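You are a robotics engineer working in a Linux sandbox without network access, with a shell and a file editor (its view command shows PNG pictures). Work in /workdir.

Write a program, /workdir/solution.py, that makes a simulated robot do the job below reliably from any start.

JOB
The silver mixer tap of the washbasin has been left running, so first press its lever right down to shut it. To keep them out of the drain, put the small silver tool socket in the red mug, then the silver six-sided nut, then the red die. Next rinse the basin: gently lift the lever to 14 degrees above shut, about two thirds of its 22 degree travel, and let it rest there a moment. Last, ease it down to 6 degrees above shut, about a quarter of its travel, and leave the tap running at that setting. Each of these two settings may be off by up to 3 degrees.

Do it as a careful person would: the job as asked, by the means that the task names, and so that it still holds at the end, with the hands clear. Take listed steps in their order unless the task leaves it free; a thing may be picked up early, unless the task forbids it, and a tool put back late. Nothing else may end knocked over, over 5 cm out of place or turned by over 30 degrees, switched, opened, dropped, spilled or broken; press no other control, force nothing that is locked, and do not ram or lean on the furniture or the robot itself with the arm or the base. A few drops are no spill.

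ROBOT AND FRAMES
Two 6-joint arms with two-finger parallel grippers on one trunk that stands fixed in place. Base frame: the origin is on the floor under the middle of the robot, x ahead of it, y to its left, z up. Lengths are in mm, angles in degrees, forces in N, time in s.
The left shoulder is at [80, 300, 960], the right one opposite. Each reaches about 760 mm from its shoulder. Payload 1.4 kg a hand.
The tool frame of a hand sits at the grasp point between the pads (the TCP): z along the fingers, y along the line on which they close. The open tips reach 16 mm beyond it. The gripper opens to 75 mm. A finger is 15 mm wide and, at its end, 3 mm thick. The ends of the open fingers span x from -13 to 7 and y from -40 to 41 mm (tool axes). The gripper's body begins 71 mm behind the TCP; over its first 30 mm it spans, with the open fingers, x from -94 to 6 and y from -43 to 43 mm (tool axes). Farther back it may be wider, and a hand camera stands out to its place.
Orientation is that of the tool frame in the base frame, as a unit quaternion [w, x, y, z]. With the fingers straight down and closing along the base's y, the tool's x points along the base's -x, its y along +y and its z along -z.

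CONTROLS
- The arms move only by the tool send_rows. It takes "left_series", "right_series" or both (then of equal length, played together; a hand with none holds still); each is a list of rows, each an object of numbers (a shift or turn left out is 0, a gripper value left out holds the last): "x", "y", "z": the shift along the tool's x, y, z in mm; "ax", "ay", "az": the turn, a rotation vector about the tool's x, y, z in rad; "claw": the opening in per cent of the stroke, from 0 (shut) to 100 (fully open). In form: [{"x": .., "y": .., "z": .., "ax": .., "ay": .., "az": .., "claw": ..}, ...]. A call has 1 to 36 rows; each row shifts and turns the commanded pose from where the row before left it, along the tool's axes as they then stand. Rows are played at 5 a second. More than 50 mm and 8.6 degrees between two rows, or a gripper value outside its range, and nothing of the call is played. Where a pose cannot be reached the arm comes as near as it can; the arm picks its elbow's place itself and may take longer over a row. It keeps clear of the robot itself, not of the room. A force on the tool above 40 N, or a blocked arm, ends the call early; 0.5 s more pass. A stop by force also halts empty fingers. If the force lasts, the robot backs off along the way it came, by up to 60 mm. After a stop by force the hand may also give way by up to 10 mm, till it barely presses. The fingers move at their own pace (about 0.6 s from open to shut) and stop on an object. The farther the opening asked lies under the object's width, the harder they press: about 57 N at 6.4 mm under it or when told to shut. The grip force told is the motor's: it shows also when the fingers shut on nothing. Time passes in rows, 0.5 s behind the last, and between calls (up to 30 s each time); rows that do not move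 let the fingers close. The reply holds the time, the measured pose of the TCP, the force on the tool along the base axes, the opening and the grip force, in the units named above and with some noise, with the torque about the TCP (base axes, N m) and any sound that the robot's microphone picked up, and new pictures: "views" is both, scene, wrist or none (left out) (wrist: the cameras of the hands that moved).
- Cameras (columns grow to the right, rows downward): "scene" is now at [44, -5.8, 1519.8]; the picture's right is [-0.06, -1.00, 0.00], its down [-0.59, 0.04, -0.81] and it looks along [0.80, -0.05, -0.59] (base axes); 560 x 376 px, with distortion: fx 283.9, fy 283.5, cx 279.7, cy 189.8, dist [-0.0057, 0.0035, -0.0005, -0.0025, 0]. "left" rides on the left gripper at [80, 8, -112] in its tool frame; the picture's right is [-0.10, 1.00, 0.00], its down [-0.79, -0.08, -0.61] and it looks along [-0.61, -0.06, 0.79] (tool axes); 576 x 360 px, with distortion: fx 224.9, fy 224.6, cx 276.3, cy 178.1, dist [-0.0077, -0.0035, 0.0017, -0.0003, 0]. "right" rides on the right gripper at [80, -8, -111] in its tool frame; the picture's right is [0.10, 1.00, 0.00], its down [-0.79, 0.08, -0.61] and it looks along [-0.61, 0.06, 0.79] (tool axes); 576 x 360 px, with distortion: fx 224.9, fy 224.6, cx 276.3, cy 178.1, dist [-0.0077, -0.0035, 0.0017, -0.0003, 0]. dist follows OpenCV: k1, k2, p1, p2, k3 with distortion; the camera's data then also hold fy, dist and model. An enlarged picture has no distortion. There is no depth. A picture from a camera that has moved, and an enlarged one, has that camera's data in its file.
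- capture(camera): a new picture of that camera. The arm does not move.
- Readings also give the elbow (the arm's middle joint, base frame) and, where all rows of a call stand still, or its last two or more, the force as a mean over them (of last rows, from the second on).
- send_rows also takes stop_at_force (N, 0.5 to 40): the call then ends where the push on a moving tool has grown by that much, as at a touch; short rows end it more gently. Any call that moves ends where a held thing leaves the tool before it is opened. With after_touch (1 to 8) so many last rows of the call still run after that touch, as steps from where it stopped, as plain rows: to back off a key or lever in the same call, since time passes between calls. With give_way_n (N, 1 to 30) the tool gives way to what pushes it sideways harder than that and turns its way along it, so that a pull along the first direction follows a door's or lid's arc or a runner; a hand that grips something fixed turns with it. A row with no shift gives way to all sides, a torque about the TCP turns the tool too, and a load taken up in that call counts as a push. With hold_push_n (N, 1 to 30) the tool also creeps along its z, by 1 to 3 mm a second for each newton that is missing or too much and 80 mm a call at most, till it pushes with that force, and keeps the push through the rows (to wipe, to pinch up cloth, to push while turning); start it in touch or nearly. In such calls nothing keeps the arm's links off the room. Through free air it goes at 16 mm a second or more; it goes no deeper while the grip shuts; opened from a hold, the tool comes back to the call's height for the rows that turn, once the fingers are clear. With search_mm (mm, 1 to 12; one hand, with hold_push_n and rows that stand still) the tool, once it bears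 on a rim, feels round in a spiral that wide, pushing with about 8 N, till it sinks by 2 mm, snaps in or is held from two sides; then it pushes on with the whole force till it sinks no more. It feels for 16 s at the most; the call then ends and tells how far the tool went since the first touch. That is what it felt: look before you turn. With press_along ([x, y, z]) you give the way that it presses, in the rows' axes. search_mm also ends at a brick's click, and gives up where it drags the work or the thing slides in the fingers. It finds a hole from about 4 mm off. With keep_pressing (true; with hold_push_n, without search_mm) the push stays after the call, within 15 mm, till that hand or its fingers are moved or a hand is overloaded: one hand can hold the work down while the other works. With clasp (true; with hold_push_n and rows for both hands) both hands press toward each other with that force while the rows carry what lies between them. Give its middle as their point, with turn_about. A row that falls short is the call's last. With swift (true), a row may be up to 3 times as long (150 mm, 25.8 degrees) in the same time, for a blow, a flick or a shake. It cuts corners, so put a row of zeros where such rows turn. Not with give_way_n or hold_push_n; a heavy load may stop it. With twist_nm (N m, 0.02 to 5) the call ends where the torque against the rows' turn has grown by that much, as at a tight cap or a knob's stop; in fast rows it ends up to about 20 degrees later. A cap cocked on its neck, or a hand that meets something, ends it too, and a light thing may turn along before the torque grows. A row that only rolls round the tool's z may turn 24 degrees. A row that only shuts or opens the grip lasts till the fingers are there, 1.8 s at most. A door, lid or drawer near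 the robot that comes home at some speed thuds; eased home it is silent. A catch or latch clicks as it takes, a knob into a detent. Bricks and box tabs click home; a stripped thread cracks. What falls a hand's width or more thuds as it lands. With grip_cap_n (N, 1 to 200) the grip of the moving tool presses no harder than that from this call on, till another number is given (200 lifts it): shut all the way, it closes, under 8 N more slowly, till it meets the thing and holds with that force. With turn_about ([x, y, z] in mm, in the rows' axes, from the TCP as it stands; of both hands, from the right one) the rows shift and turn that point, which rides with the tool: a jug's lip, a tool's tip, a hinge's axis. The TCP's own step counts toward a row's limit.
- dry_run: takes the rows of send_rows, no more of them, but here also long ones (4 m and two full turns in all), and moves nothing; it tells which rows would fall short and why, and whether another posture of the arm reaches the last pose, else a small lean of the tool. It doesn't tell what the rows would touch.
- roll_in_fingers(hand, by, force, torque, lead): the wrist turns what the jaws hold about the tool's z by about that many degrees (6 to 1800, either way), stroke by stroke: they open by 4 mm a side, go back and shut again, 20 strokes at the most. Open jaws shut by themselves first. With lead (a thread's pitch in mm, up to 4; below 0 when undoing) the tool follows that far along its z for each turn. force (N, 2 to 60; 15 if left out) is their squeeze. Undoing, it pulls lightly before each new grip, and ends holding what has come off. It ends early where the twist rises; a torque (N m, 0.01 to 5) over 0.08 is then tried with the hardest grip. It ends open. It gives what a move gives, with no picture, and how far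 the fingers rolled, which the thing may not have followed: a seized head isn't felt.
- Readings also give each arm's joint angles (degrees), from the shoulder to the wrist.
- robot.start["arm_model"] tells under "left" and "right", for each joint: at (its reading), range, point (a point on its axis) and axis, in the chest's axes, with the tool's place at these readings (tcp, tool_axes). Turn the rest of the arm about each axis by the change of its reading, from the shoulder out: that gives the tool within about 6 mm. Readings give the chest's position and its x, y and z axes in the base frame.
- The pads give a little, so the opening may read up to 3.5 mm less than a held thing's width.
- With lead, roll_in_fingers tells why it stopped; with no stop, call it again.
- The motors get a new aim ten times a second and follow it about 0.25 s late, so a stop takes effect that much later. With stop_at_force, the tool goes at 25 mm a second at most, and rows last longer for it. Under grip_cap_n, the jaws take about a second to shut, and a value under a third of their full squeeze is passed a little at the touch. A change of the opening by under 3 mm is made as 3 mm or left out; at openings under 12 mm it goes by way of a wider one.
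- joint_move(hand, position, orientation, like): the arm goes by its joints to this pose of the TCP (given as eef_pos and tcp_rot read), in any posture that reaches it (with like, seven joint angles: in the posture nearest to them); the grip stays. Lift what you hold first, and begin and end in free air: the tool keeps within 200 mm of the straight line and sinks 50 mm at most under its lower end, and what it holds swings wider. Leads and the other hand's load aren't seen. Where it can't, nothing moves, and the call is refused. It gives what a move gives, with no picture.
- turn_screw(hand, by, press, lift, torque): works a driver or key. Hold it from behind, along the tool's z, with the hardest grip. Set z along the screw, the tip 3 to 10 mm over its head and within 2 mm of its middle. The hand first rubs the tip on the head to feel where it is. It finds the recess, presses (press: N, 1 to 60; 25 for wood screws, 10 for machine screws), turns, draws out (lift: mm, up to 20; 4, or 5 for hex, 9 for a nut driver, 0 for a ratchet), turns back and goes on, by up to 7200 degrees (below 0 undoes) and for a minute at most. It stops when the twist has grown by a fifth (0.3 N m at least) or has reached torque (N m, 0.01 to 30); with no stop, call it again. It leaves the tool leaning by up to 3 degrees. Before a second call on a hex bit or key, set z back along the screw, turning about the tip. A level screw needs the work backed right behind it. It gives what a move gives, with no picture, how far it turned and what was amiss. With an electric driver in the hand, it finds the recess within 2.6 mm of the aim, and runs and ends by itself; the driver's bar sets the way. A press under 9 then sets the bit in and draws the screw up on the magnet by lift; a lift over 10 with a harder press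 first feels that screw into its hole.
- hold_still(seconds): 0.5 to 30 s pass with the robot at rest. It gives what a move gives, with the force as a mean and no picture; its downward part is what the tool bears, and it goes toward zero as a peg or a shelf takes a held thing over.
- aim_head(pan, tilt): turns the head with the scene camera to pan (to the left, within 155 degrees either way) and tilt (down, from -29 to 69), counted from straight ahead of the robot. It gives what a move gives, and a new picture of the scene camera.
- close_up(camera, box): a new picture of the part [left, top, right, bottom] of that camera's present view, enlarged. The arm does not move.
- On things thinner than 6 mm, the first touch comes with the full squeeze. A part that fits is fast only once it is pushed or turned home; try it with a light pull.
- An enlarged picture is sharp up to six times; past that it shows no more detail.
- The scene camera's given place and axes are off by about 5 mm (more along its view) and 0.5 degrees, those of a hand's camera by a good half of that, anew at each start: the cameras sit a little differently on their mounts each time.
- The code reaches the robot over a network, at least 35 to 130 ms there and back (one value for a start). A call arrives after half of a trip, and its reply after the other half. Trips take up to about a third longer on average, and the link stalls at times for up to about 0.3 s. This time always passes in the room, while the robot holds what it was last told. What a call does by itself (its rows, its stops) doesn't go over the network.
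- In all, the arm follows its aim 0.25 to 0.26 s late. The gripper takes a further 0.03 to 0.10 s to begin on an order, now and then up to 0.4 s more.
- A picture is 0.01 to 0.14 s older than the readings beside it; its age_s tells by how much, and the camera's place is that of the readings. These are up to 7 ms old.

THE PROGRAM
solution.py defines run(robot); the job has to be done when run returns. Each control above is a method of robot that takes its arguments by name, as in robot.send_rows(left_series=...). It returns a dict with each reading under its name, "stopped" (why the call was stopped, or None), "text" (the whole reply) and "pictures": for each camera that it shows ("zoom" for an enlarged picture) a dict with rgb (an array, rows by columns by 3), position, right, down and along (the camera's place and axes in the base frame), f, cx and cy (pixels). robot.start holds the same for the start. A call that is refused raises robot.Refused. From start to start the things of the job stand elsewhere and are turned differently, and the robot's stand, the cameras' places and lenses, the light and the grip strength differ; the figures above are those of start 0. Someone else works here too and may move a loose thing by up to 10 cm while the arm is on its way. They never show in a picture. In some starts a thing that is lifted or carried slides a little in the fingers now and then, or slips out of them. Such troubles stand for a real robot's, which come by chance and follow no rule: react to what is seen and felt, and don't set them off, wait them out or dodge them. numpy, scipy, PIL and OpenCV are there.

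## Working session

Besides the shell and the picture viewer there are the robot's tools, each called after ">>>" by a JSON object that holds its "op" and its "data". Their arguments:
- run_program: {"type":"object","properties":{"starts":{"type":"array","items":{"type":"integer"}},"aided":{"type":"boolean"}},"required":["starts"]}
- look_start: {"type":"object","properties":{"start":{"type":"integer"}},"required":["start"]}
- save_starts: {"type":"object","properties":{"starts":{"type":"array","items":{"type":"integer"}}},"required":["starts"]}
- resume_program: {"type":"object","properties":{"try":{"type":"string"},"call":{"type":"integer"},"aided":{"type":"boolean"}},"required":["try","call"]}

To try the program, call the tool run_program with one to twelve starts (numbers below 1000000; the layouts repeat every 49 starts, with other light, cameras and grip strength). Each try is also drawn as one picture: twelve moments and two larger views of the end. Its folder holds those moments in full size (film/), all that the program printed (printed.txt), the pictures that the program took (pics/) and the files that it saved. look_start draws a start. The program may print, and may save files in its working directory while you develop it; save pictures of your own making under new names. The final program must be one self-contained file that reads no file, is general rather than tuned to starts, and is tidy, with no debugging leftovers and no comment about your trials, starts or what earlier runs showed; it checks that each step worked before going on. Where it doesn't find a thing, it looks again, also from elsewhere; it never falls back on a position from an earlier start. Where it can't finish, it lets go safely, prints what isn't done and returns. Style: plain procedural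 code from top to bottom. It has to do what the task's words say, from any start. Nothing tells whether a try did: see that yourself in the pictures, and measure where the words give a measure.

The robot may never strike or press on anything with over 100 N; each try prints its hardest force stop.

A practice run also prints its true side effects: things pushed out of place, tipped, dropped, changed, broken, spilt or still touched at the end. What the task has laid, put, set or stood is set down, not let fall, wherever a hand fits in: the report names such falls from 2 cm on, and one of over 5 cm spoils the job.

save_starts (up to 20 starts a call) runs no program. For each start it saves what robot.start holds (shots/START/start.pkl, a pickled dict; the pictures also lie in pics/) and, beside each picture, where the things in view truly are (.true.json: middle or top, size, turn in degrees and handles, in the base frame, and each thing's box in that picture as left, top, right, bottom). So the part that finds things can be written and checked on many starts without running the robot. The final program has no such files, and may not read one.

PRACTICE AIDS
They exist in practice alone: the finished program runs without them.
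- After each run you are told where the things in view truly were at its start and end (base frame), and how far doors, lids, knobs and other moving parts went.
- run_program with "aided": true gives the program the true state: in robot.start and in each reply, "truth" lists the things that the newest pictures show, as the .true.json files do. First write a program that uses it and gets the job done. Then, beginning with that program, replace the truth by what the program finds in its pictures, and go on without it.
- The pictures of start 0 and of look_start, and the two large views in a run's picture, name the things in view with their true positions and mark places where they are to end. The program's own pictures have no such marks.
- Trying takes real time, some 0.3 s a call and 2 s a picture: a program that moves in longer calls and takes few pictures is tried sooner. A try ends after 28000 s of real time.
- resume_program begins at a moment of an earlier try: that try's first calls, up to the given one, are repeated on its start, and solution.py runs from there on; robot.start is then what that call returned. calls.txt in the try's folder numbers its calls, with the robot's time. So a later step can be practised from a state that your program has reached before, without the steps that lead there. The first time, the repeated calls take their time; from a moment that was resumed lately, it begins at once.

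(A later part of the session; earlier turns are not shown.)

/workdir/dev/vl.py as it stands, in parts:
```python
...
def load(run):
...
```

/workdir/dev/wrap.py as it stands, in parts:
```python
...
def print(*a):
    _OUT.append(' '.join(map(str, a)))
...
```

```bash
cd /workdir && cat > dev/inmug.py <<'E'
import sys,glob,json,cv2,numpy as np
ims=[]
for r in sorted(glob.glob(f'/workdir/runs/{sys.argv[1]}_*'),key=lambda s:int(s.split('start')[1])):
    fs=sorted(glob.glob(r+'/pics/*_zoom.json')); head=[json.load(open(f))['position'][2]>1400 for f in fs]
    k=max(i for i in range(1,len(fs)-7) if all(head[i:i+8]) and not head[i-1])
    im=cv2.imread(fs[k-int(sys.argv[2])][:-4]+'png'); im=cv2.resize(im[20:340,130:450],(300,300))
    cv2.putText(im,r.split('start')[1],(4,22),0,.8,(0,255,255),2); ims.append(im)
while len(ims)%5: ims.append(0*ims[0])
cv2.imwrite('/workdir/dev/t.png',np.vstack([np.hstack(ims[i:i+5]) for i in range(0,len(ims),5)]))
E
python dev/inmug.py 034 3
```

```text
(no output)
```

View /workdir/dev/t.png

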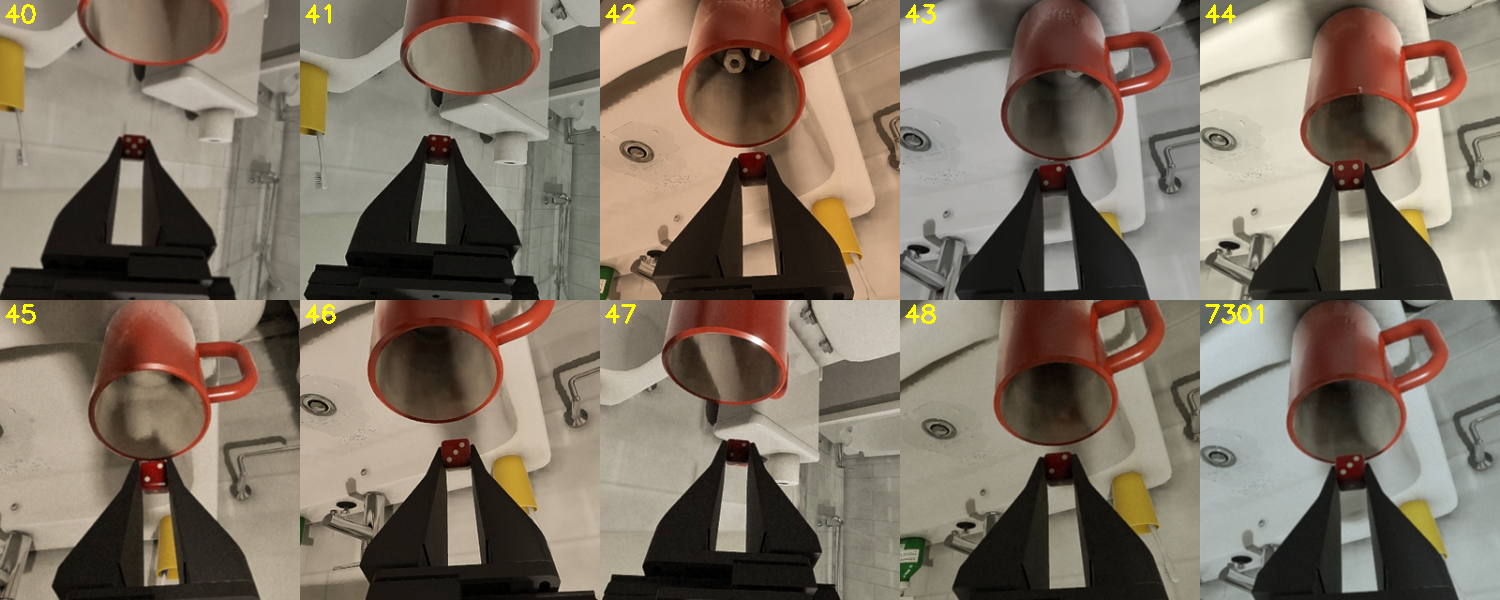

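```bash
cd /workdir && cat > solution.py <<'E'
import numpy as np, cv2
from scipy.spatial.transform import Rotation as Ro
def run(robot):
    T={t['name']:t for t in robot.capture(camera='right')['truth']}
    print('lever at the rest', T['tap lever']['now'])
    T={t['name']:t for t in robot.capture(camera='scene')['truth']}
    m=T['mug']; a=np.radians(m['yaw']); axis=np.array(m['centre'][:2])-19.5*np.array([np.cos(a),np.sin(a)])
    d=np.degrees(np.arctan2(axis[1]-300,axis[0]-80))
    R=Ro.from_euler('ZY',[d,-40],degrees=True).as_matrix()@np.diag([-1.,1,-1])@Ro.from_euler('z',100,degrees=True).as_matrix()
    p=np.r_[axis-(R@[80,8,-112])[:2],1000]
    robot.joint_move(hand='left',position=p.tolist(),orientation=np.roll(Ro.from_matrix(R).as_quat(),1).tolist())
    o=robot.capture(camera='left'); cv2.imwrite('inside.png',o['pictures']['left']['rgb'][...,::-1])
    print([(t['name'],round(float(np.linalg.norm(t['centre'][:2]-axis))),t['centre'][2]) for t in o['truth'] if t['name'] in('socket','nut','dice')])
E
```

```text
(no output)
```

>>> {"op": "resume_program", "data": {"try": "034_start40", "call": 163, "aided": true}}

```text
start 40: the program ran to its end; ended at 202 s after 4 calls; force stops 0; side effects: none; picture: runs/035_start40/film.png
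truly, at the start (base frame, mm): tap lever middle [852.0, -268.0, 1001.0], turned to 20.0 degrees (shut 0.0, open 22.0); socket middle [511.0, -159.0, 863.0], turned 85.0 degrees; mug middle [553.0, 101.0, 898.0], turned 88.0 degrees; nut middle [515.0, -78.0, 854.0], turned -81.0 degrees; dice middle [511.0, 20.0, 858.0], turned 122.0 degrees
truly, at the end (base frame, mm): tap lever middle [851.0, -268.0, 1000.0], turned to 14.0 degrees (shut 0.0, open 22.0); socket middle [550.0, 87.0, 864.0], turned 119.0 degrees; mug middle [553.0, 101.0, 898.0], turned 88.0 degrees; nut middle [570.0, 72.0, 860.0], turned 125.0 degrees; dice middle [572.0, 92.0, 867.0], turned 119.0 degrees; plug middle [866.0, -369.0, 863.0], turned -92.0 degrees; soap dispenser pump middle [859.0, -570.0, 1008.0], slid to -0.0 (shut 0.0, open 13.0); toothbrush middle [886.0, 28.0, 948.0], turned -68.0 degrees; toothbrush middle [868.0, 74.0, 948.0], turned 116.0 degrees; plastic cup middle [877.0, 51.0, 900.0], turned -92.0 degrees; soap dispenser middle [855.0, -579.0, 918.0], turned -112.0 degrees
truly, parts that move: tap lever turns from 0 (shut) to 22 (open) degrees: 20 at the start, -0 to 20 on the way, 14 at the end; soap dispenser pump slides from 0 (shut) to 13 (open) mm: -0 at the start, -0 to -0 on the way, -0 at the end; left vanity unit door turns from 0 (shut) to 108 (open) degrees: 0 at the start, 0 to 0 on the way, 0 at the end
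lever at the rest 14.0
[('socket', 6, 864.0), ('nut', 20, 860.0), ('dice', 22, 867.0)]
```

>>> {"op": "resume_program", "data": {"try": "034_start41", "call": 165, "aided": true}}

```text
start 41: the program ran to its end; ended at 197 s after 4 calls; force stops 0; side effects: none; picture: runs/036_start41/film.png
truly, at the start (base frame, mm): tap lever middle [840.0, -334.0, 1001.0], turned to 20.0 degrees (shut 0.0, open 22.0); socket middle [522.0, -91.0, 863.0], turned -8.0 degrees; mug middle [571.0, 58.0, 898.0], turned 83.0 degrees; nut middle [509.0, -145.0, 854.0], turned 160.0 degrees; dice middle [519.0, -54.0, 858.0], turned 30.0 degrees
truly, at the end (base frame, mm): tap lever middle [839.0, -334.0, 1000.0], turned to 14.9 degrees (shut 0.0, open 22.0); socket middle [560.0, 32.0, 864.0], turned -32.0 degrees; mug middle [572.0, 58.0, 898.0], turned 84.0 degrees; nut middle [580.0, 56.0, 860.0], turned 22.0 degrees; dice middle [564.0, 60.0, 868.0], turned -36.0 degrees; plug middle [845.0, -435.0, 863.0], turned -97.0 degrees; soap dispenser pump middle [823.0, -635.0, 1008.0], slid to -0.0 (shut 0.0, open 13.0); toothbrush middle [883.0, 6.0, 948.0], turned 112.0 degrees; toothbrush middle [897.0, -41.0, 948.0], turned -72.0 degrees; plastic cup middle [890.0, -18.0, 900.0], turned -97.0 degrees; soap dispenser middle [818.0, -643.0, 918.0], turned -117.0 degrees
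truly, parts that move: tap lever turns from 0 (shut) to 22 (open) degrees: 20 at the start, 0 to 20 on the way, 14.9 at the end; soap dispenser pump slides from 0 (shut) to 13 (open) mm: -0 at the start, -0 to -0 on the way, -0 at the end; left vanity unit door turns from 0 (shut) to 108 (open) degrees: 0 at the start, 0 to 0 on the way, 0 at the end
lever at the rest 14.9
[('socket', 12, 864.0), ('nut', 20, 860.0), ('dice', 22, 868.0)]
```

>>> {"op": "resume_program", "data": {"try": "034_start42", "call": 167, "aided": true}}

```text
start 42: the program ran to its end; ended at 188 s after 4 calls; force stops 0; side effects: none; picture: runs/037_start42/film.png
truly, at the start (base frame, mm): tap lever middle [821.0, -188.0, 1001.0], turned to 20.0 degrees (shut 0.0, open 22.0); socket middle [459.0, -137.0, 863.0], turned 6.0 degrees; mug middle [496.0, 158.0, 898.0], turned 92.0 degrees; nut middle [455.0, 24.0, 854.0], turned -75.0 degrees; dice middle [469.0, 63.0, 858.0], turned -88.0 degrees; guest towel middle [493.0, -666.0, 1114.0], its own corners [[421.0, -679.0, 987.0], [580.0, -678.0, 993.0], [560.0, -651.0, 991.0], [401.0, -658.0, 1000.0]], 7% lying open; toothbrush middle [812.0, 155.0, 948.0], turned 121.0 degrees; right vanity unit door middle [484.0, -398.0, 461.0], turned to 0.0 degrees (shut 0.0, open 108.0); plug middle [842.0, -287.0, 863.0], turned -88.0 degrees
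truly, at the end (base frame, mm): tap lever middle [819.0, -188.0, 999.0], turned to 13.0 degrees (shut 0.0, open 22.0); socket middle [505.0, 155.0, 864.0], turned 52.0 degrees; mug middle [495.0, 158.0, 898.0], turned 92.0 degrees; nut middle [511.0, 124.0, 860.0], turned 124.0 degrees; dice middle [482.0, 153.0, 864.0], turned -58.0 degrees; plug middle [842.0, -287.0, 863.0], turned -88.0 degrees; soap dispenser pump middle [850.0, -488.0, 1008.0], slid to -0.0 (shut 0.0, open 13.0); toothbrush middle [812.0, 155.0, 948.0], turned 121.0 degrees; toothbrush middle [833.0, 110.0, 948.0], turned -63.0 degrees; plastic cup middle [822.0, 132.0, 900.0], turned -88.0 degrees; soap dispenser middle [847.0, -497.0, 918.0], turned -108.0 degrees
truly, parts that move: tap lever turns from 0 (shut) to 22 (open) degrees: 20 at the start, -0 to 20 on the way, 13 at the end; right vanity unit door turns from 0 (shut) to 108 (open) degrees: 0 at the start, 0 to 0 on the way, 0 at the end; soap dispenser pump slides from 0 (shut) to 13 (open) mm: -0 at the start, -0 to -0 on the way, -0 at the end; left vanity unit door turns from 0 (shut) to 108 (open) degrees: 0 at the start, 0 to 0 on the way, 0 at the end
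lever at the rest 13.0
[('socket', 19, 864.0), ('nut', 21, 860.0), ('dice', 20, 864.0)]
```

>>> {"op": "resume_program", "data": {"try": "034_start43", "call": 169, "aided": true}}

```text
start 43: the program ran to its end; ended at 189 s after 4 calls; force stops 0; side effects: none; picture: runs/038_start43/film.png
truly, at the start (base frame, mm): tap lever middle [848.0, -112.0, 1001.0], turned to 20.0 degrees (shut 0.0, open 22.0); socket middle [492.0, 49.0, 863.0], turned -85.0 degrees; mug middle [508.0, 220.0, 898.0], turned 95.0 degrees; nut middle [473.0, 81.0, 854.0], turned -78.0 degrees; dice middle [486.0, 124.0, 858.0], turned -85.0 degrees; guest towel middle [541.0, -603.0, 1114.0], its own corners [[469.0, -620.0, 987.0], [628.0, -612.0, 993.0], [607.0, -586.0, 991.0], [449.0, -600.0, 1000.0]], 7% lying open; right vanity unit door middle [520.0, -336.0, 461.0], turned to 0.0 degrees (shut 0.0, open 108.0)
truly, at the end (base frame, mm): tap lever middle [846.0, -112.0, 1000.0], turned to 13.8 degrees (shut 0.0, open 22.0); socket middle [497.0, 187.0, 864.0], turned -145.0 degrees; mug middle [507.0, 220.0, 898.0], turned 95.0 degrees; nut middle [523.0, 212.0, 860.0], turned -128.0 degrees; dice middle [495.0, 215.0, 864.0], turned 28.0 degrees; plug middle [873.0, -210.0, 863.0], turned -85.0 degrees; toothbrush middle [824.0, 230.0, 948.0], turned 123.0 degrees; soap dispenser pump middle [890.0, -410.0, 1008.0], slid to -0.0 (shut 0.0, open 13.0); toothbrush middle [847.0, 186.0, 948.0], turned -61.0 degrees; plastic cup middle [835.0, 208.0, 900.0], turned -85.0 degrees; soap dispenser middle [887.0, -420.0, 918.0], turned -105.0 degrees
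truly, parts that move: tap lever turns from 0 (shut) to 22 (open) degrees: 20 at the start, -0 to 20 on the way, 13.8 at the end; right vanity unit door turns from 0 (shut) to 108 (open) degrees: 0 at the start, 0 to 0 on the way, 0 at the end; soap dispenser pump slides from 0 (shut) to 13 (open) mm: -0 at the start, -0 to -0 on the way, -0 at the end; left vanity unit door turns from 0 (shut) to 108 (open) degrees: 0 at the start, 0 to 0 on the way, 0 at the end
lever at the rest 13.8
[('socket', 18, 864.0), ('nut', 18, 860.0), ('dice', 20, 864.0)]
```

>>> {"op": "resume_program", "data": {"try": "034_start44", "call": 166, "aided": true}}

```text
start 44: the program ran to its end; ended at 191 s after 4 calls; force stops 0; side effects: none; picture: runs/039_start44/film.png
truly, at the start (base frame, mm): tap lever middle [818.0, -259.0, 1001.0], turned to 20.0 degrees (shut 0.0, open 22.0); socket middle [494.0, -41.0, 863.0], turned -95.0 degrees; mug middle [538.0, 125.0, 898.0], turned 85.0 degrees; nut middle [479.0, -107.0, 854.0], turned -7.0 degrees; dice middle [495.0, 47.0, 858.0], turned 11.0 degrees; plug middle [826.0, -360.0, 863.0], turned -95.0 degrees; right vanity unit door middle [457.0, -425.0, 461.0], turned to 0.0 degrees (shut 0.0, open 108.0)
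truly, at the end (base frame, mm): tap lever middle [816.0, -259.0, 1000.0], turned to 14.0 degrees (shut 0.0, open 22.0); socket middle [530.0, 100.0, 864.0], turned -92.0 degrees; mug middle [537.0, 125.0, 898.0], turned 85.0 degrees; nut middle [538.0, 123.0, 860.0], turned -52.0 degrees; dice middle [531.0, 125.0, 872.0], turned 83.0 degrees; plug middle [826.0, -360.0, 863.0], turned -95.0 degrees; soap dispenser pump middle [809.0, -560.0, 1008.0], slid to -0.0 (shut 0.0, open 13.0); toothbrush middle [851.0, 83.0, 948.0], turned 114.0 degrees; toothbrush middle [866.0, 36.0, 948.0], turned -71.0 degrees; plastic cup middle [858.0, 59.0, 900.0], turned -95.0 degrees; soap dispenser middle [805.0, -569.0, 918.0], turned -115.0 degrees
truly, parts that move: tap lever turns from 0 (shut) to 22 (open) degrees: 20 at the start, -0 to 20 on the way, 14 at the end; right vanity unit door turns from 0 (shut) to 108 (open) degrees: 0 at the start, 0 to 0 on the way, 0 at the end; soap dispenser pump slides from 0 (shut) to 13 (open) mm: -0 at the start, -0 to -0 on the way, -0 at the end; left vanity unit door turns from 0 (shut) to 108 (open) degrees: 0 at the start, 0 to 0 on the way, 0 at the end
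lever at the rest 14.0
[('socket', 8, 864.0), ('nut', 18, 860.0), ('dice', 20, 872.0)]
```

>>> {"op": "resume_program", "data": {"try": "034_start45", "call": 160, "aided": true}}

```text
start 45: the program ran to its end; ended at 175 s after 4 calls; force stops 0; side effects: none; picture: runs/040_start45/film.png
truly, at the start (base frame, mm): tap lever middle [816.0, -159.0, 1001.0], turned to 20.0 degrees (shut 0.0, open 22.0); socket middle [473.0, 42.0, 863.0], turned 150.0 degrees; mug middle [533.0, 222.0, 898.0], turned 86.0 degrees; nut middle [493.0, 91.0, 854.0], turned -94.0 degrees; dice middle [496.0, 131.0, 858.0], turned -94.0 degrees; guest towel middle [435.0, -595.0, 1114.0], its own corners [[361.0, -600.0, 987.0], [519.0, -618.0, 993.0], [502.0, -589.0, 991.0], [344.0, -578.0, 1000.0]], 7% lying open; right vanity unit door middle [456.0, -329.0, 461.0], turned to 0.0 degrees (shut 0.0, open 108.0); plug middle [825.0, -260.0, 863.0], turned -94.0 degrees; soap dispenser middle [806.0, -469.0, 918.0], turned -114.0 degrees
truly, at the end (base frame, mm): tap lever middle [814.0, -159.0, 999.0], turned to 12.8 degrees (shut 0.0, open 22.0); socket middle [522.0, 186.0, 864.0], turned 76.0 degrees; mug middle [533.0, 222.0, 898.0], turned 85.0 degrees; nut middle [528.0, 204.0, 860.0], turned -133.0 degrees; dice middle [546.0, 195.0, 864.0], turned -87.0 degrees; plug middle [825.0, -260.0, 863.0], turned -94.0 degrees; toothbrush middle [847.0, 182.0, 948.0], turned 114.0 degrees; toothbrush middle [863.0, 135.0, 948.0], turned -70.0 degrees; soap dispenser pump middle [810.0, -460.0, 1008.0], slid to -0.0 (shut 0.0, open 13.0); soap dispenser middle [806.0, -469.0, 918.0], turned -114.0 degrees
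truly, parts that move: tap lever turns from 0 (shut) to 22 (open) degrees: 20 at the start, 0 to 20 on the way, 12.8 at the end; right vanity unit door turns from 0 (shut) to 108 (open) degrees: 0 at the start, 0 to 0 on the way, 0 at the end; soap dispenser pump slides from 0 (shut) to 13 (open) mm: -0 at the start, -0 to -0 on the way, -0 at the end; left vanity unit door turns from 0 (shut) to 108 (open) degrees: 0 at the start, 0 to 0 on the way, 0 at the end
lever at the rest 12.8
[('socket', 19, 864.0), ('nut', 4, 860.0), ('dice', 17, 864.0)]
```

>>> {"op": "resume_program", "data": {"try": "034_start46", "call": 168, "aided": true}}

```text
start 46: the program ran to its end; ended at 188 s after 4 calls; force stops 0; side effects: none; picture: runs/041_start46/film.png
truly, at the start (base frame, mm): tap lever middle [856.0, -235.0, 1001.0], turned to 20.0 degrees (shut 0.0, open 22.0); socket middle [512.0, -69.0, 863.0], turned 41.0 degrees; mug middle [559.0, 136.0, 898.0], turned 88.0 degrees; nut middle [511.0, -23.0, 854.0], turned -178.0 degrees; dice middle [513.0, 57.0, 858.0], turned -151.0 degrees
truly, at the end (base frame, mm): tap lever middle [854.0, -235.0, 1000.0], turned to 13.5 degrees (shut 0.0, open 22.0); socket middle [543.0, 121.0, 864.0], turned 7.0 degrees; mug middle [559.0, 137.0, 898.0], turned 88.0 degrees; nut middle [564.0, 116.0, 860.0], turned -142.0 degrees; dice middle [553.0, 99.0, 864.0], turned -154.0 degrees; plug middle [868.0, -336.0, 863.0], turned -92.0 degrees; toothbrush middle [874.0, 107.0, 948.0], turned 116.0 degrees; soap dispenser pump middle [860.0, -536.0, 1008.0], slid to -0.0 (shut 0.0, open 13.0); toothbrush middle [892.0, 61.0, 948.0], turned -68.0 degrees; plastic cup middle [883.0, 84.0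, 900.0], turned -92.0 degrees; soap dispenser middle [856.0, -545.0, 918.0], turned -112.0 degrees
truly, parts that move: tap lever turns from 0 (shut) to 22 (open) degrees: 20 at the start, -0 to 20 on the way, 13.5 at the end; soap dispenser pump slides from 0 (shut) to 13 (open) mm: -0 at the start, -0 to -0 on the way, -0 at the end; left vanity unit door turns from 0 (shut) to 108 (open) degrees: 0 at the start, 0 to 0 on the way, 0 at the end
lever at the rest 13.5
[('socket', 16, 864.0), ('nut', 6, 860.0), ('dice', 19, 864.0)]
```

>>> {"op": "resume_program", "data": {"try": "034_start47", "call": 164, "aided": true}}

```text
start 47: the program ran to its end; ended at 199 s after 4 calls; force stops 0; side effects: none; picture: runs/042_start47/film.png
truly, at the start (base frame, mm): tap lever middle [801.0, -307.0, 1001.0], turned to 20.0 degrees (shut 0.0, open 22.0); socket middle [474.0, -141.0, 863.0], turned 79.0 degrees; mug middle [528.0, 82.0, 898.0], turned 84.0 degrees; nut middle [468.0, -67.0, 854.0], turned 163.0 degrees; dice middle [487.0, 3.0, 858.0], turned -27.0 degrees; plug middle [807.0, -408.0, 863.0], turned -96.0 degrees
truly, at the end (base frame, mm): tap lever middle [799.0, -307.0, 999.0], turned to 12.6 degrees (shut 0.0, open 22.0); socket middle [513.0, 75.0, 864.0], turned 24.0 degrees; mug middle [528.0, 82.0, 898.0], turned 84.0 degrees; nut middle [534.0, 63.0, 860.0], turned -16.0 degrees; dice middle [530.0, 81.0, 864.0], turned 57.0 degrees; plug middle [807.0, -408.0, 863.0], turned -96.0 degrees; soap dispenser pump middle [786.0, -608.0, 1008.0], slid to -0.0 (shut 0.0, open 13.0); toothbrush middle [841.0, 34.0, 948.0], turned 112.0 degrees; toothbrush middle [855.0, -14.0, 948.0], turned -72.0 degrees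; plastic cup middle [848.0, 10.0, 900.0], turned -96.0 degrees; soap dispenser middle [782.0, -617.0, 918.0], turned -116.0 degrees
truly, parts that move: tap lever turns from 0 (shut) to 22 (open) degrees: 20 at the start, -0 to 20 on the way, 12.6 at the end; soap dispenser pump slides from 0 (shut) to 13 (open) mm: -0 at the start, -0 to -0 on the way, -0 at the end; left vanity unit door turns from 0 (shut) to 108 (open) degrees: 0 at the start, 0 to 0 on the way, 0 at the end
lever at the rest 12.6
[('socket', 18, 864.0), ('nut', 8, 860.0), ('dice', 19, 864.0)]
```

>>> {"op": "resume_program", "data": {"try": "034_start48", "call": 165, "aided": true}}

```text
start 48: the program ran to its end; ended at 206 s after 4 calls; force stops 0; side effects: none; picture: runs/043_start48/film.png
truly, at the start (base frame, mm): tap lever middle [875.0, -227.0, 1001.0], turned to 20.0 degrees (shut 0.0, open 22.0); socket middle [517.0, -135.0, 863.0], turned 130.0 degrees; mug middle [562.0, 130.0, 898.0], turned 90.0 degrees; nut middle [532.0, -4.0, 854.0], turned -90.0 degrees; dice middle [532.0, 36.0, 858.0], turned -90.0 degrees
truly, at the end (base frame, mm): tap lever middle [874.0, -227.0, 1000.0], turned to 13.9 degrees (shut 0.0, open 22.0); socket middle [554.0, 116.0, 864.0], turned 51.0 degrees; mug middle [562.0, 130.0, 898.0], turned 90.0 degrees; nut middle [579.0, 124.0, 864.0], turned 138.0 degrees; dice middle [577.0, 108.0, 864.0], turned 149.0 degrees; plug middle [892.0, -327.0, 863.0], turned -90.0 degrees; soap dispenser pump middle [893.0, -528.0, 1008.0], slid to -0.0 (shut 0.0, open 13.0); toothbrush middle [878.0, 116.0, 948.0], turned 119.0 degrees; toothbrush middle [897.0, 70.0, 948.0], turned -65.0 degrees; plastic cup middle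 [887.0, 93.0, 900.0], turned -90.0 degrees; soap dispenser middle [890.0, -537.0, 918.0], turned -110.0 degrees
truly, parts that move: tap lever turns from 0 (shut) to 22 (open) degrees: 20 at the start, -0 to 20 on the way, 13.9 at the end; soap dispenser pump slides from 0 (shut) to 13 (open) mm: -0 at the start, -0 to -0 on the way, -0 at the end; left vanity unit door turns from 0 (shut) to 108 (open) degrees: 0 at the start, 0 to 0 on the way, 0 at the end
lever at the rest 13.9
[('socket', 10, 864.0), ('nut', 22, 864.0), ('dice', 15, 864.0)]
```

>>> {"op": "resume_program", "data": {"try": "034_start7301", "call": 170, "aided": true}}

```text
start 7301: the program ran to its end; ended at 200 s after 4 calls; force stops 0; side effects: none; picture: runs/044_start7301/film.png
truly, at the start (base frame, mm): tap lever middle [859.0, -200.0, 1001.0], turned to 20.0 degrees (shut 0.0, open 22.0); socket middle [499.0, 25.0, 863.0], turned -17.0 degrees; mug middle [540.0, 151.0, 898.0], turned 91.0 degrees; nut middle [514.0, -100.0, 854.0], turned -92.0 degrees; dice middle [507.0, 61.0, 858.0], turned 157.0 degrees
truly, at the end (base frame, mm): tap lever middle [857.0, -200.0, 1000.0], turned to 13.5 degrees (shut 0.0, open 22.0); socket middle [519.0, 141.0, 864.0], turned -18.0 degrees; mug middle [540.0, 151.0, 898.0], turned 91.0 degrees; nut middle [546.0, 129.0, 860.0], turned 175.0 degrees; dice middle [538.0, 129.0, 872.0], turned 117.0 degrees; plug middle [878.0, -300.0, 863.0], turned -89.0 degrees; soap dispenser pump middle [883.0, -500.0, 1008.0], slid to -0.0 (shut 0.0, open 13.0); toothbrush middle [856.0, 143.0, 948.0], turned 120.0 degrees; toothbrush middle [876.0, 98.0, 948.0], turned -64.0 degrees; plastic cup middle [865.0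, 120.0, 900.0], turned -89.0 degrees; soap dispenser middle [880.0, -510.0, 918.0], turned -109.0 degrees
truly, parts that move: tap lever turns from 0 (shut) to 22 (open) degrees: 20 at the start, -0 to 20 on the way, 13.5 at the end; soap dispenser pump slides from 0 (shut) to 13 (open) mm: -0 at the start, -0 to -0 on the way, -0 at the end; left vanity unit door turns from 0 (shut) to 108 (open) degrees: 0 at the start, 0 to 0 on the way, 0 at the end
lever at the rest 13.5
[('socket', 23, 864.0), ('nut', 6, 860.0), ('dice', 3, 872.0)]
```

```bash
cd /workdir && cp dev/final_034.py solution.py && cmp solution.py runs/034_start40/solution.py && echo identical && wc -l solution.py && tail -12 solution.py
```

```text
identical
1227 solution.py
            return undone
    return undone[:-len(RINSING)] + rinse(robot, tap_hand)


def run(robot):
    room.clear()
    now.update(robot.start)
    for hand in ("left", "right"):
        aim[hand] = np.array(now[hand + "_joint angles"])
        lens[hand] = in_tool_frame(now["pictures"][hand], hand)
    undone = do_job(robot)
    print("Not done: " + "; ".join(undone) if undone else "The job is done.")
```

>>> {"op": "run_program", "data": {"starts": [52817,904412]}}

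```text
start 52817: the program ran to its end; ended at 228 s after 200 calls; force stops 0; side effects: none; picture: runs/045_start52817/film.png
truly, at the start (base frame, mm): tap lever middle [818.0, -259.0, 1001.0], turned to 20.0 degrees (shut 0.0, open 22.0); socket middle [494.0, -41.0, 863.0], turned -95.0 degrees; mug middle [538.0, 125.0, 898.0], turned 85.0 degrees; nut middle [479.0, -107.0, 854.0], turned -7.0 degrees; dice middle [495.0, 47.0, 858.0], turned 11.0 degrees; plug middle [826.0, -360.0, 863.0], turned -95.0 degrees; right vanity unit door middle [457.0, -425.0, 461.0], turned to 0.0 degrees (shut 0.0, open 108.0)
truly, at the end (base frame, mm): tap lever middle [815.0, -258.0, 998.0], turned to 6.8 degrees (shut 0.0, open 22.0); socket middle [540.0, 99.0, 864.0], turned 20.0 degrees; mug middle [537.0, 125.0, 898.0], turned 85.0 degrees; dice middle [524.0, 120.0, 864.0], turned 14.0 degrees; guest towel middle [433.0, -692.0, 1114.0], its own corners [[360.0, -696.0, 987.0], [518.0, -715.0, 993.0], [501.0, -686.0, 991.0], [343.0, -674.0, 1000.0]], 7% lying open
truly, parts that move: tap lever turns from 0 (shut) to 22 (open) degrees: 20 at the start, -0 to 20 on the way, 6.8 at the end; right vanity unit door turns from 0 (shut) to 108 (open) degrees: 0 at the start, 0 to 0 on the way, 0 at the end; soap dispenser pump slides from 0 (shut) to 13 (open) mm: -0 at the start, -0 to -0 on the way, -0 at the end; left vanity unit door turns from 0 (shut) to 108 (open) degrees: 0 at the start, 0 to 0 on the way, 0 at the end
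The job is done.

start 904412: the program ran to its end; ended at 248 s after 214 calls; force stops 0; side effects: none; picture: runs/045_start904412/film.png
truly, at the start (base frame, mm): tap lever middle [851.0, -104.0, 1001.0], turned to 20.0 degrees (shut 0.0, open 22.0); socket middle [491.0, 36.0, 863.0], turned 75.0 degrees; mug middle [516.0, 233.0, 898.0], turned 94.0 degrees; nut middle [495.0, 97.0, 854.0], turned -86.0 degrees; dice middle [501.0, 153.0, 858.0], turned 4.0 degrees; right vanity unit door middle [520.0, -324.0, 461.0], turned to 0.0 degrees (shut 0.0, open 108.0)
truly, at the end (base frame, mm): tap lever middle [848.0, -104.0, 998.0], turned to 7.0 degrees (shut 0.0, open 22.0); socket middle [534.0, 215.0, 869.0], turned -33.0 degrees; mug middle [516.0, 233.0, 898.0], turned 94.0 degrees; guest towel middle [537.0, -591.0, 1114.0], its own corners [[465.0, -606.0, 987.0], [624.0, -601.0, 993.0], [603.0, -575.0, 991.0], [445.0, -586.0, 1000.0]], 7% lying open
truly, parts that move: tap lever turns from 0 (shut) to 22 (open) degrees: 20 at the start, -0 to 20 on the way, 7 at the end; right vanity unit door turns from 0 (shut) to 108 (open) degrees: 0 at the start, 0 to 0 on the way, 0 at the end; soap dispenser pump slides from 0 (shut) to 13 (open) mm: -0 at the start, -0 to -0 on the way, -0 at the end; left vanity unit door turns from 0 (shut) to 108 (open) degrees: 0 at the start, 0 to 0 on the way, 0 at the end
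The job is done.
```

```bash
cd /workdir && grep hold_still runs/045_*/calls.txt; cp runs/044_start7301/solution.py solution.py; wc -l solution.py
```

```text
runs/045_start52817/calls.txt:167 194.9 s hold_still
runs/045_start904412/calls.txt:187 220.1 s hold_still
13 solution.py
```

>>> {"op": "resume_program", "data": {"try": "045_start52817", "call": 167, "aided": true}}

```text
start 52817: the program ran to its end; ended at 197 s after 4 calls; force stops 0; side effects: none; picture: runs/046_start52817/film.png
truly, at the start (base frame, mm): tap lever middle [818.0, -259.0, 1001.0], turned to 20.0 degrees (shut 0.0, open 22.0); socket middle [494.0, -41.0, 863.0], turned -95.0 degrees; mug middle [538.0, 125.0, 898.0], turned 85.0 degrees; nut middle [479.0, -107.0, 854.0], turned -7.0 degrees; dice middle [495.0, 47.0, 858.0], turned 11.0 degrees; plug middle [826.0, -360.0, 863.0], turned -95.0 degrees; right vanity unit door middle [457.0, -425.0, 461.0], turned to 0.0 degrees (shut 0.0, open 108.0)
truly, at the end (base frame, mm): tap lever middle [816.0, -259.0, 999.0], turned to 13.0 degrees (shut 0.0, open 22.0); socket middle [540.0, 99.0, 864.0], turned 20.0 degrees; mug middle [537.0, 125.0, 898.0], turned 85.0 degrees; nut middle [526.0, 85.0, 860.0], turned 69.0 degrees; dice middle [524.0, 120.0, 864.0], turned 14.0 degrees; plug middle [826.0, -360.0, 863.0], turned -95.0 degrees; soap dispenser pump middle [809.0, -560.0, 1008.0], slid to -0.0 (shut 0.0, open 13.0); toothbrush middle [851.0, 83.0, 948.0], turned 114.0 degrees; toothbrush middle [866.0, 36.0, 948.0], turned -71.0 degrees; plastic cup middle [858.0, 59.0, 900.0], turned -95.0 degrees; soap dispenser middle [805.0, -569.0, 918.0], turned -115.0 degrees
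truly, parts that move: tap lever turns from 0 (shut) to 22 (open) degrees: 20 at the start, -0 to 20 on the way, 13 at the end; right vanity unit door turns from 0 (shut) to 108 (open) degrees: 0 at the start, 0 to 0 on the way, 0 at the end; soap dispenser pump slides from 0 (shut) to 13 (open) mm: -0 at the start, -0 to -0 on the way, -0 at the end; left vanity unit door turns from 0 (shut) to 108 (open) degrees: 0 at the start, 0 to 0 on the way, 0 at the end
lever at the rest 13.0
[('socket', 8, 864.0), ('nut', 23, 860.0), ('dice', 18, 864.0)]
```

>>> {"op": "resume_program", "data": {"try": "045_start904412", "call": 187, "aided": true}}

```text
start 904412: the program ran to its end; ended at 222 s after 4 calls; force stops 0; side effects: none; picture: runs/047_start904412/film.png
truly, at the start (base frame, mm): tap lever middle [851.0, -104.0, 1001.0], turned to 20.0 degrees (shut 0.0, open 22.0); socket middle [491.0, 36.0, 863.0], turned 75.0 degrees; mug middle [516.0, 233.0, 898.0], turned 94.0 degrees; nut middle [495.0, 97.0, 854.0], turned -86.0 degrees; dice middle [501.0, 153.0, 858.0], turned 4.0 degrees; right vanity unit door middle [520.0, -324.0, 461.0], turned to 0.0 degrees (shut 0.0, open 108.0)
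truly, at the end (base frame, mm): tap lever middle [849.0, -104.0, 1000.0], turned to 13.5 degrees (shut 0.0, open 22.0); socket middle [534.0, 215.0, 869.0], turned -33.0 degrees; mug middle [516.0, 233.0, 898.0], turned 94.0 degrees; nut middle [507.0, 218.0, 860.0], turned -126.0 degrees; dice middle [517.0, 233.0, 864.0], turned -10.0 degrees; plug middle [875.0, -202.0, 863.0], turned -86.0 degrees; toothbrush middle [832.0, 239.0, 948.0], turned 122.0 degrees; soap dispenser pump middle [889.0, -403.0, 1008.0], slid to -0.0 (shut 0.0, open 13.0); toothbrush middle [854.0, 194.0, 948.0], turned -62.0 degrees; plastic cup middle [843.0, 216.0, 900.0], turned -86.0 degrees; soap dispenser middle [886.0, -412.0, 918.0], turned -106.0 degrees
truly, parts that move: tap lever turns from 0 (shut) to 22 (open) degrees: 20 at the start, -0 to 20 on the way, 13.5 at the end; right vanity unit door turns from 0 (shut) to 108 (open) degrees: 0 at the start, 0 to 0 on the way, 0 at the end; soap dispenser pump slides from 0 (shut) to 13 (open) mm: -0 at the start, -0 to -0 on the way, -0 at the end; left vanity unit door turns from 0 (shut) to 108 (open) degrees: 0 at the start, 0 to 0 on the way, 0 at the end
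lever at the rest 13.5
[('socket', 17, 869.0), ('nut', 11, 860.0), ('dice', 19, 864.0)]
```

```bash
cd /workdir && wc -l solution.py && cp dev/final_034.py solution.py && cmp solution.py runs/034_start40/solution.py && cmp solution.py runs/045_start904412/solution.py && python -m py_compile solution.py && echo "restored, identical to the tested file" && wc -l solution.py && grep -cE "truth|pickle|imwrite|open\(" solution.py
```

```text
13 solution.py
restored, identical to the tested file
1227 solution.py
0
```

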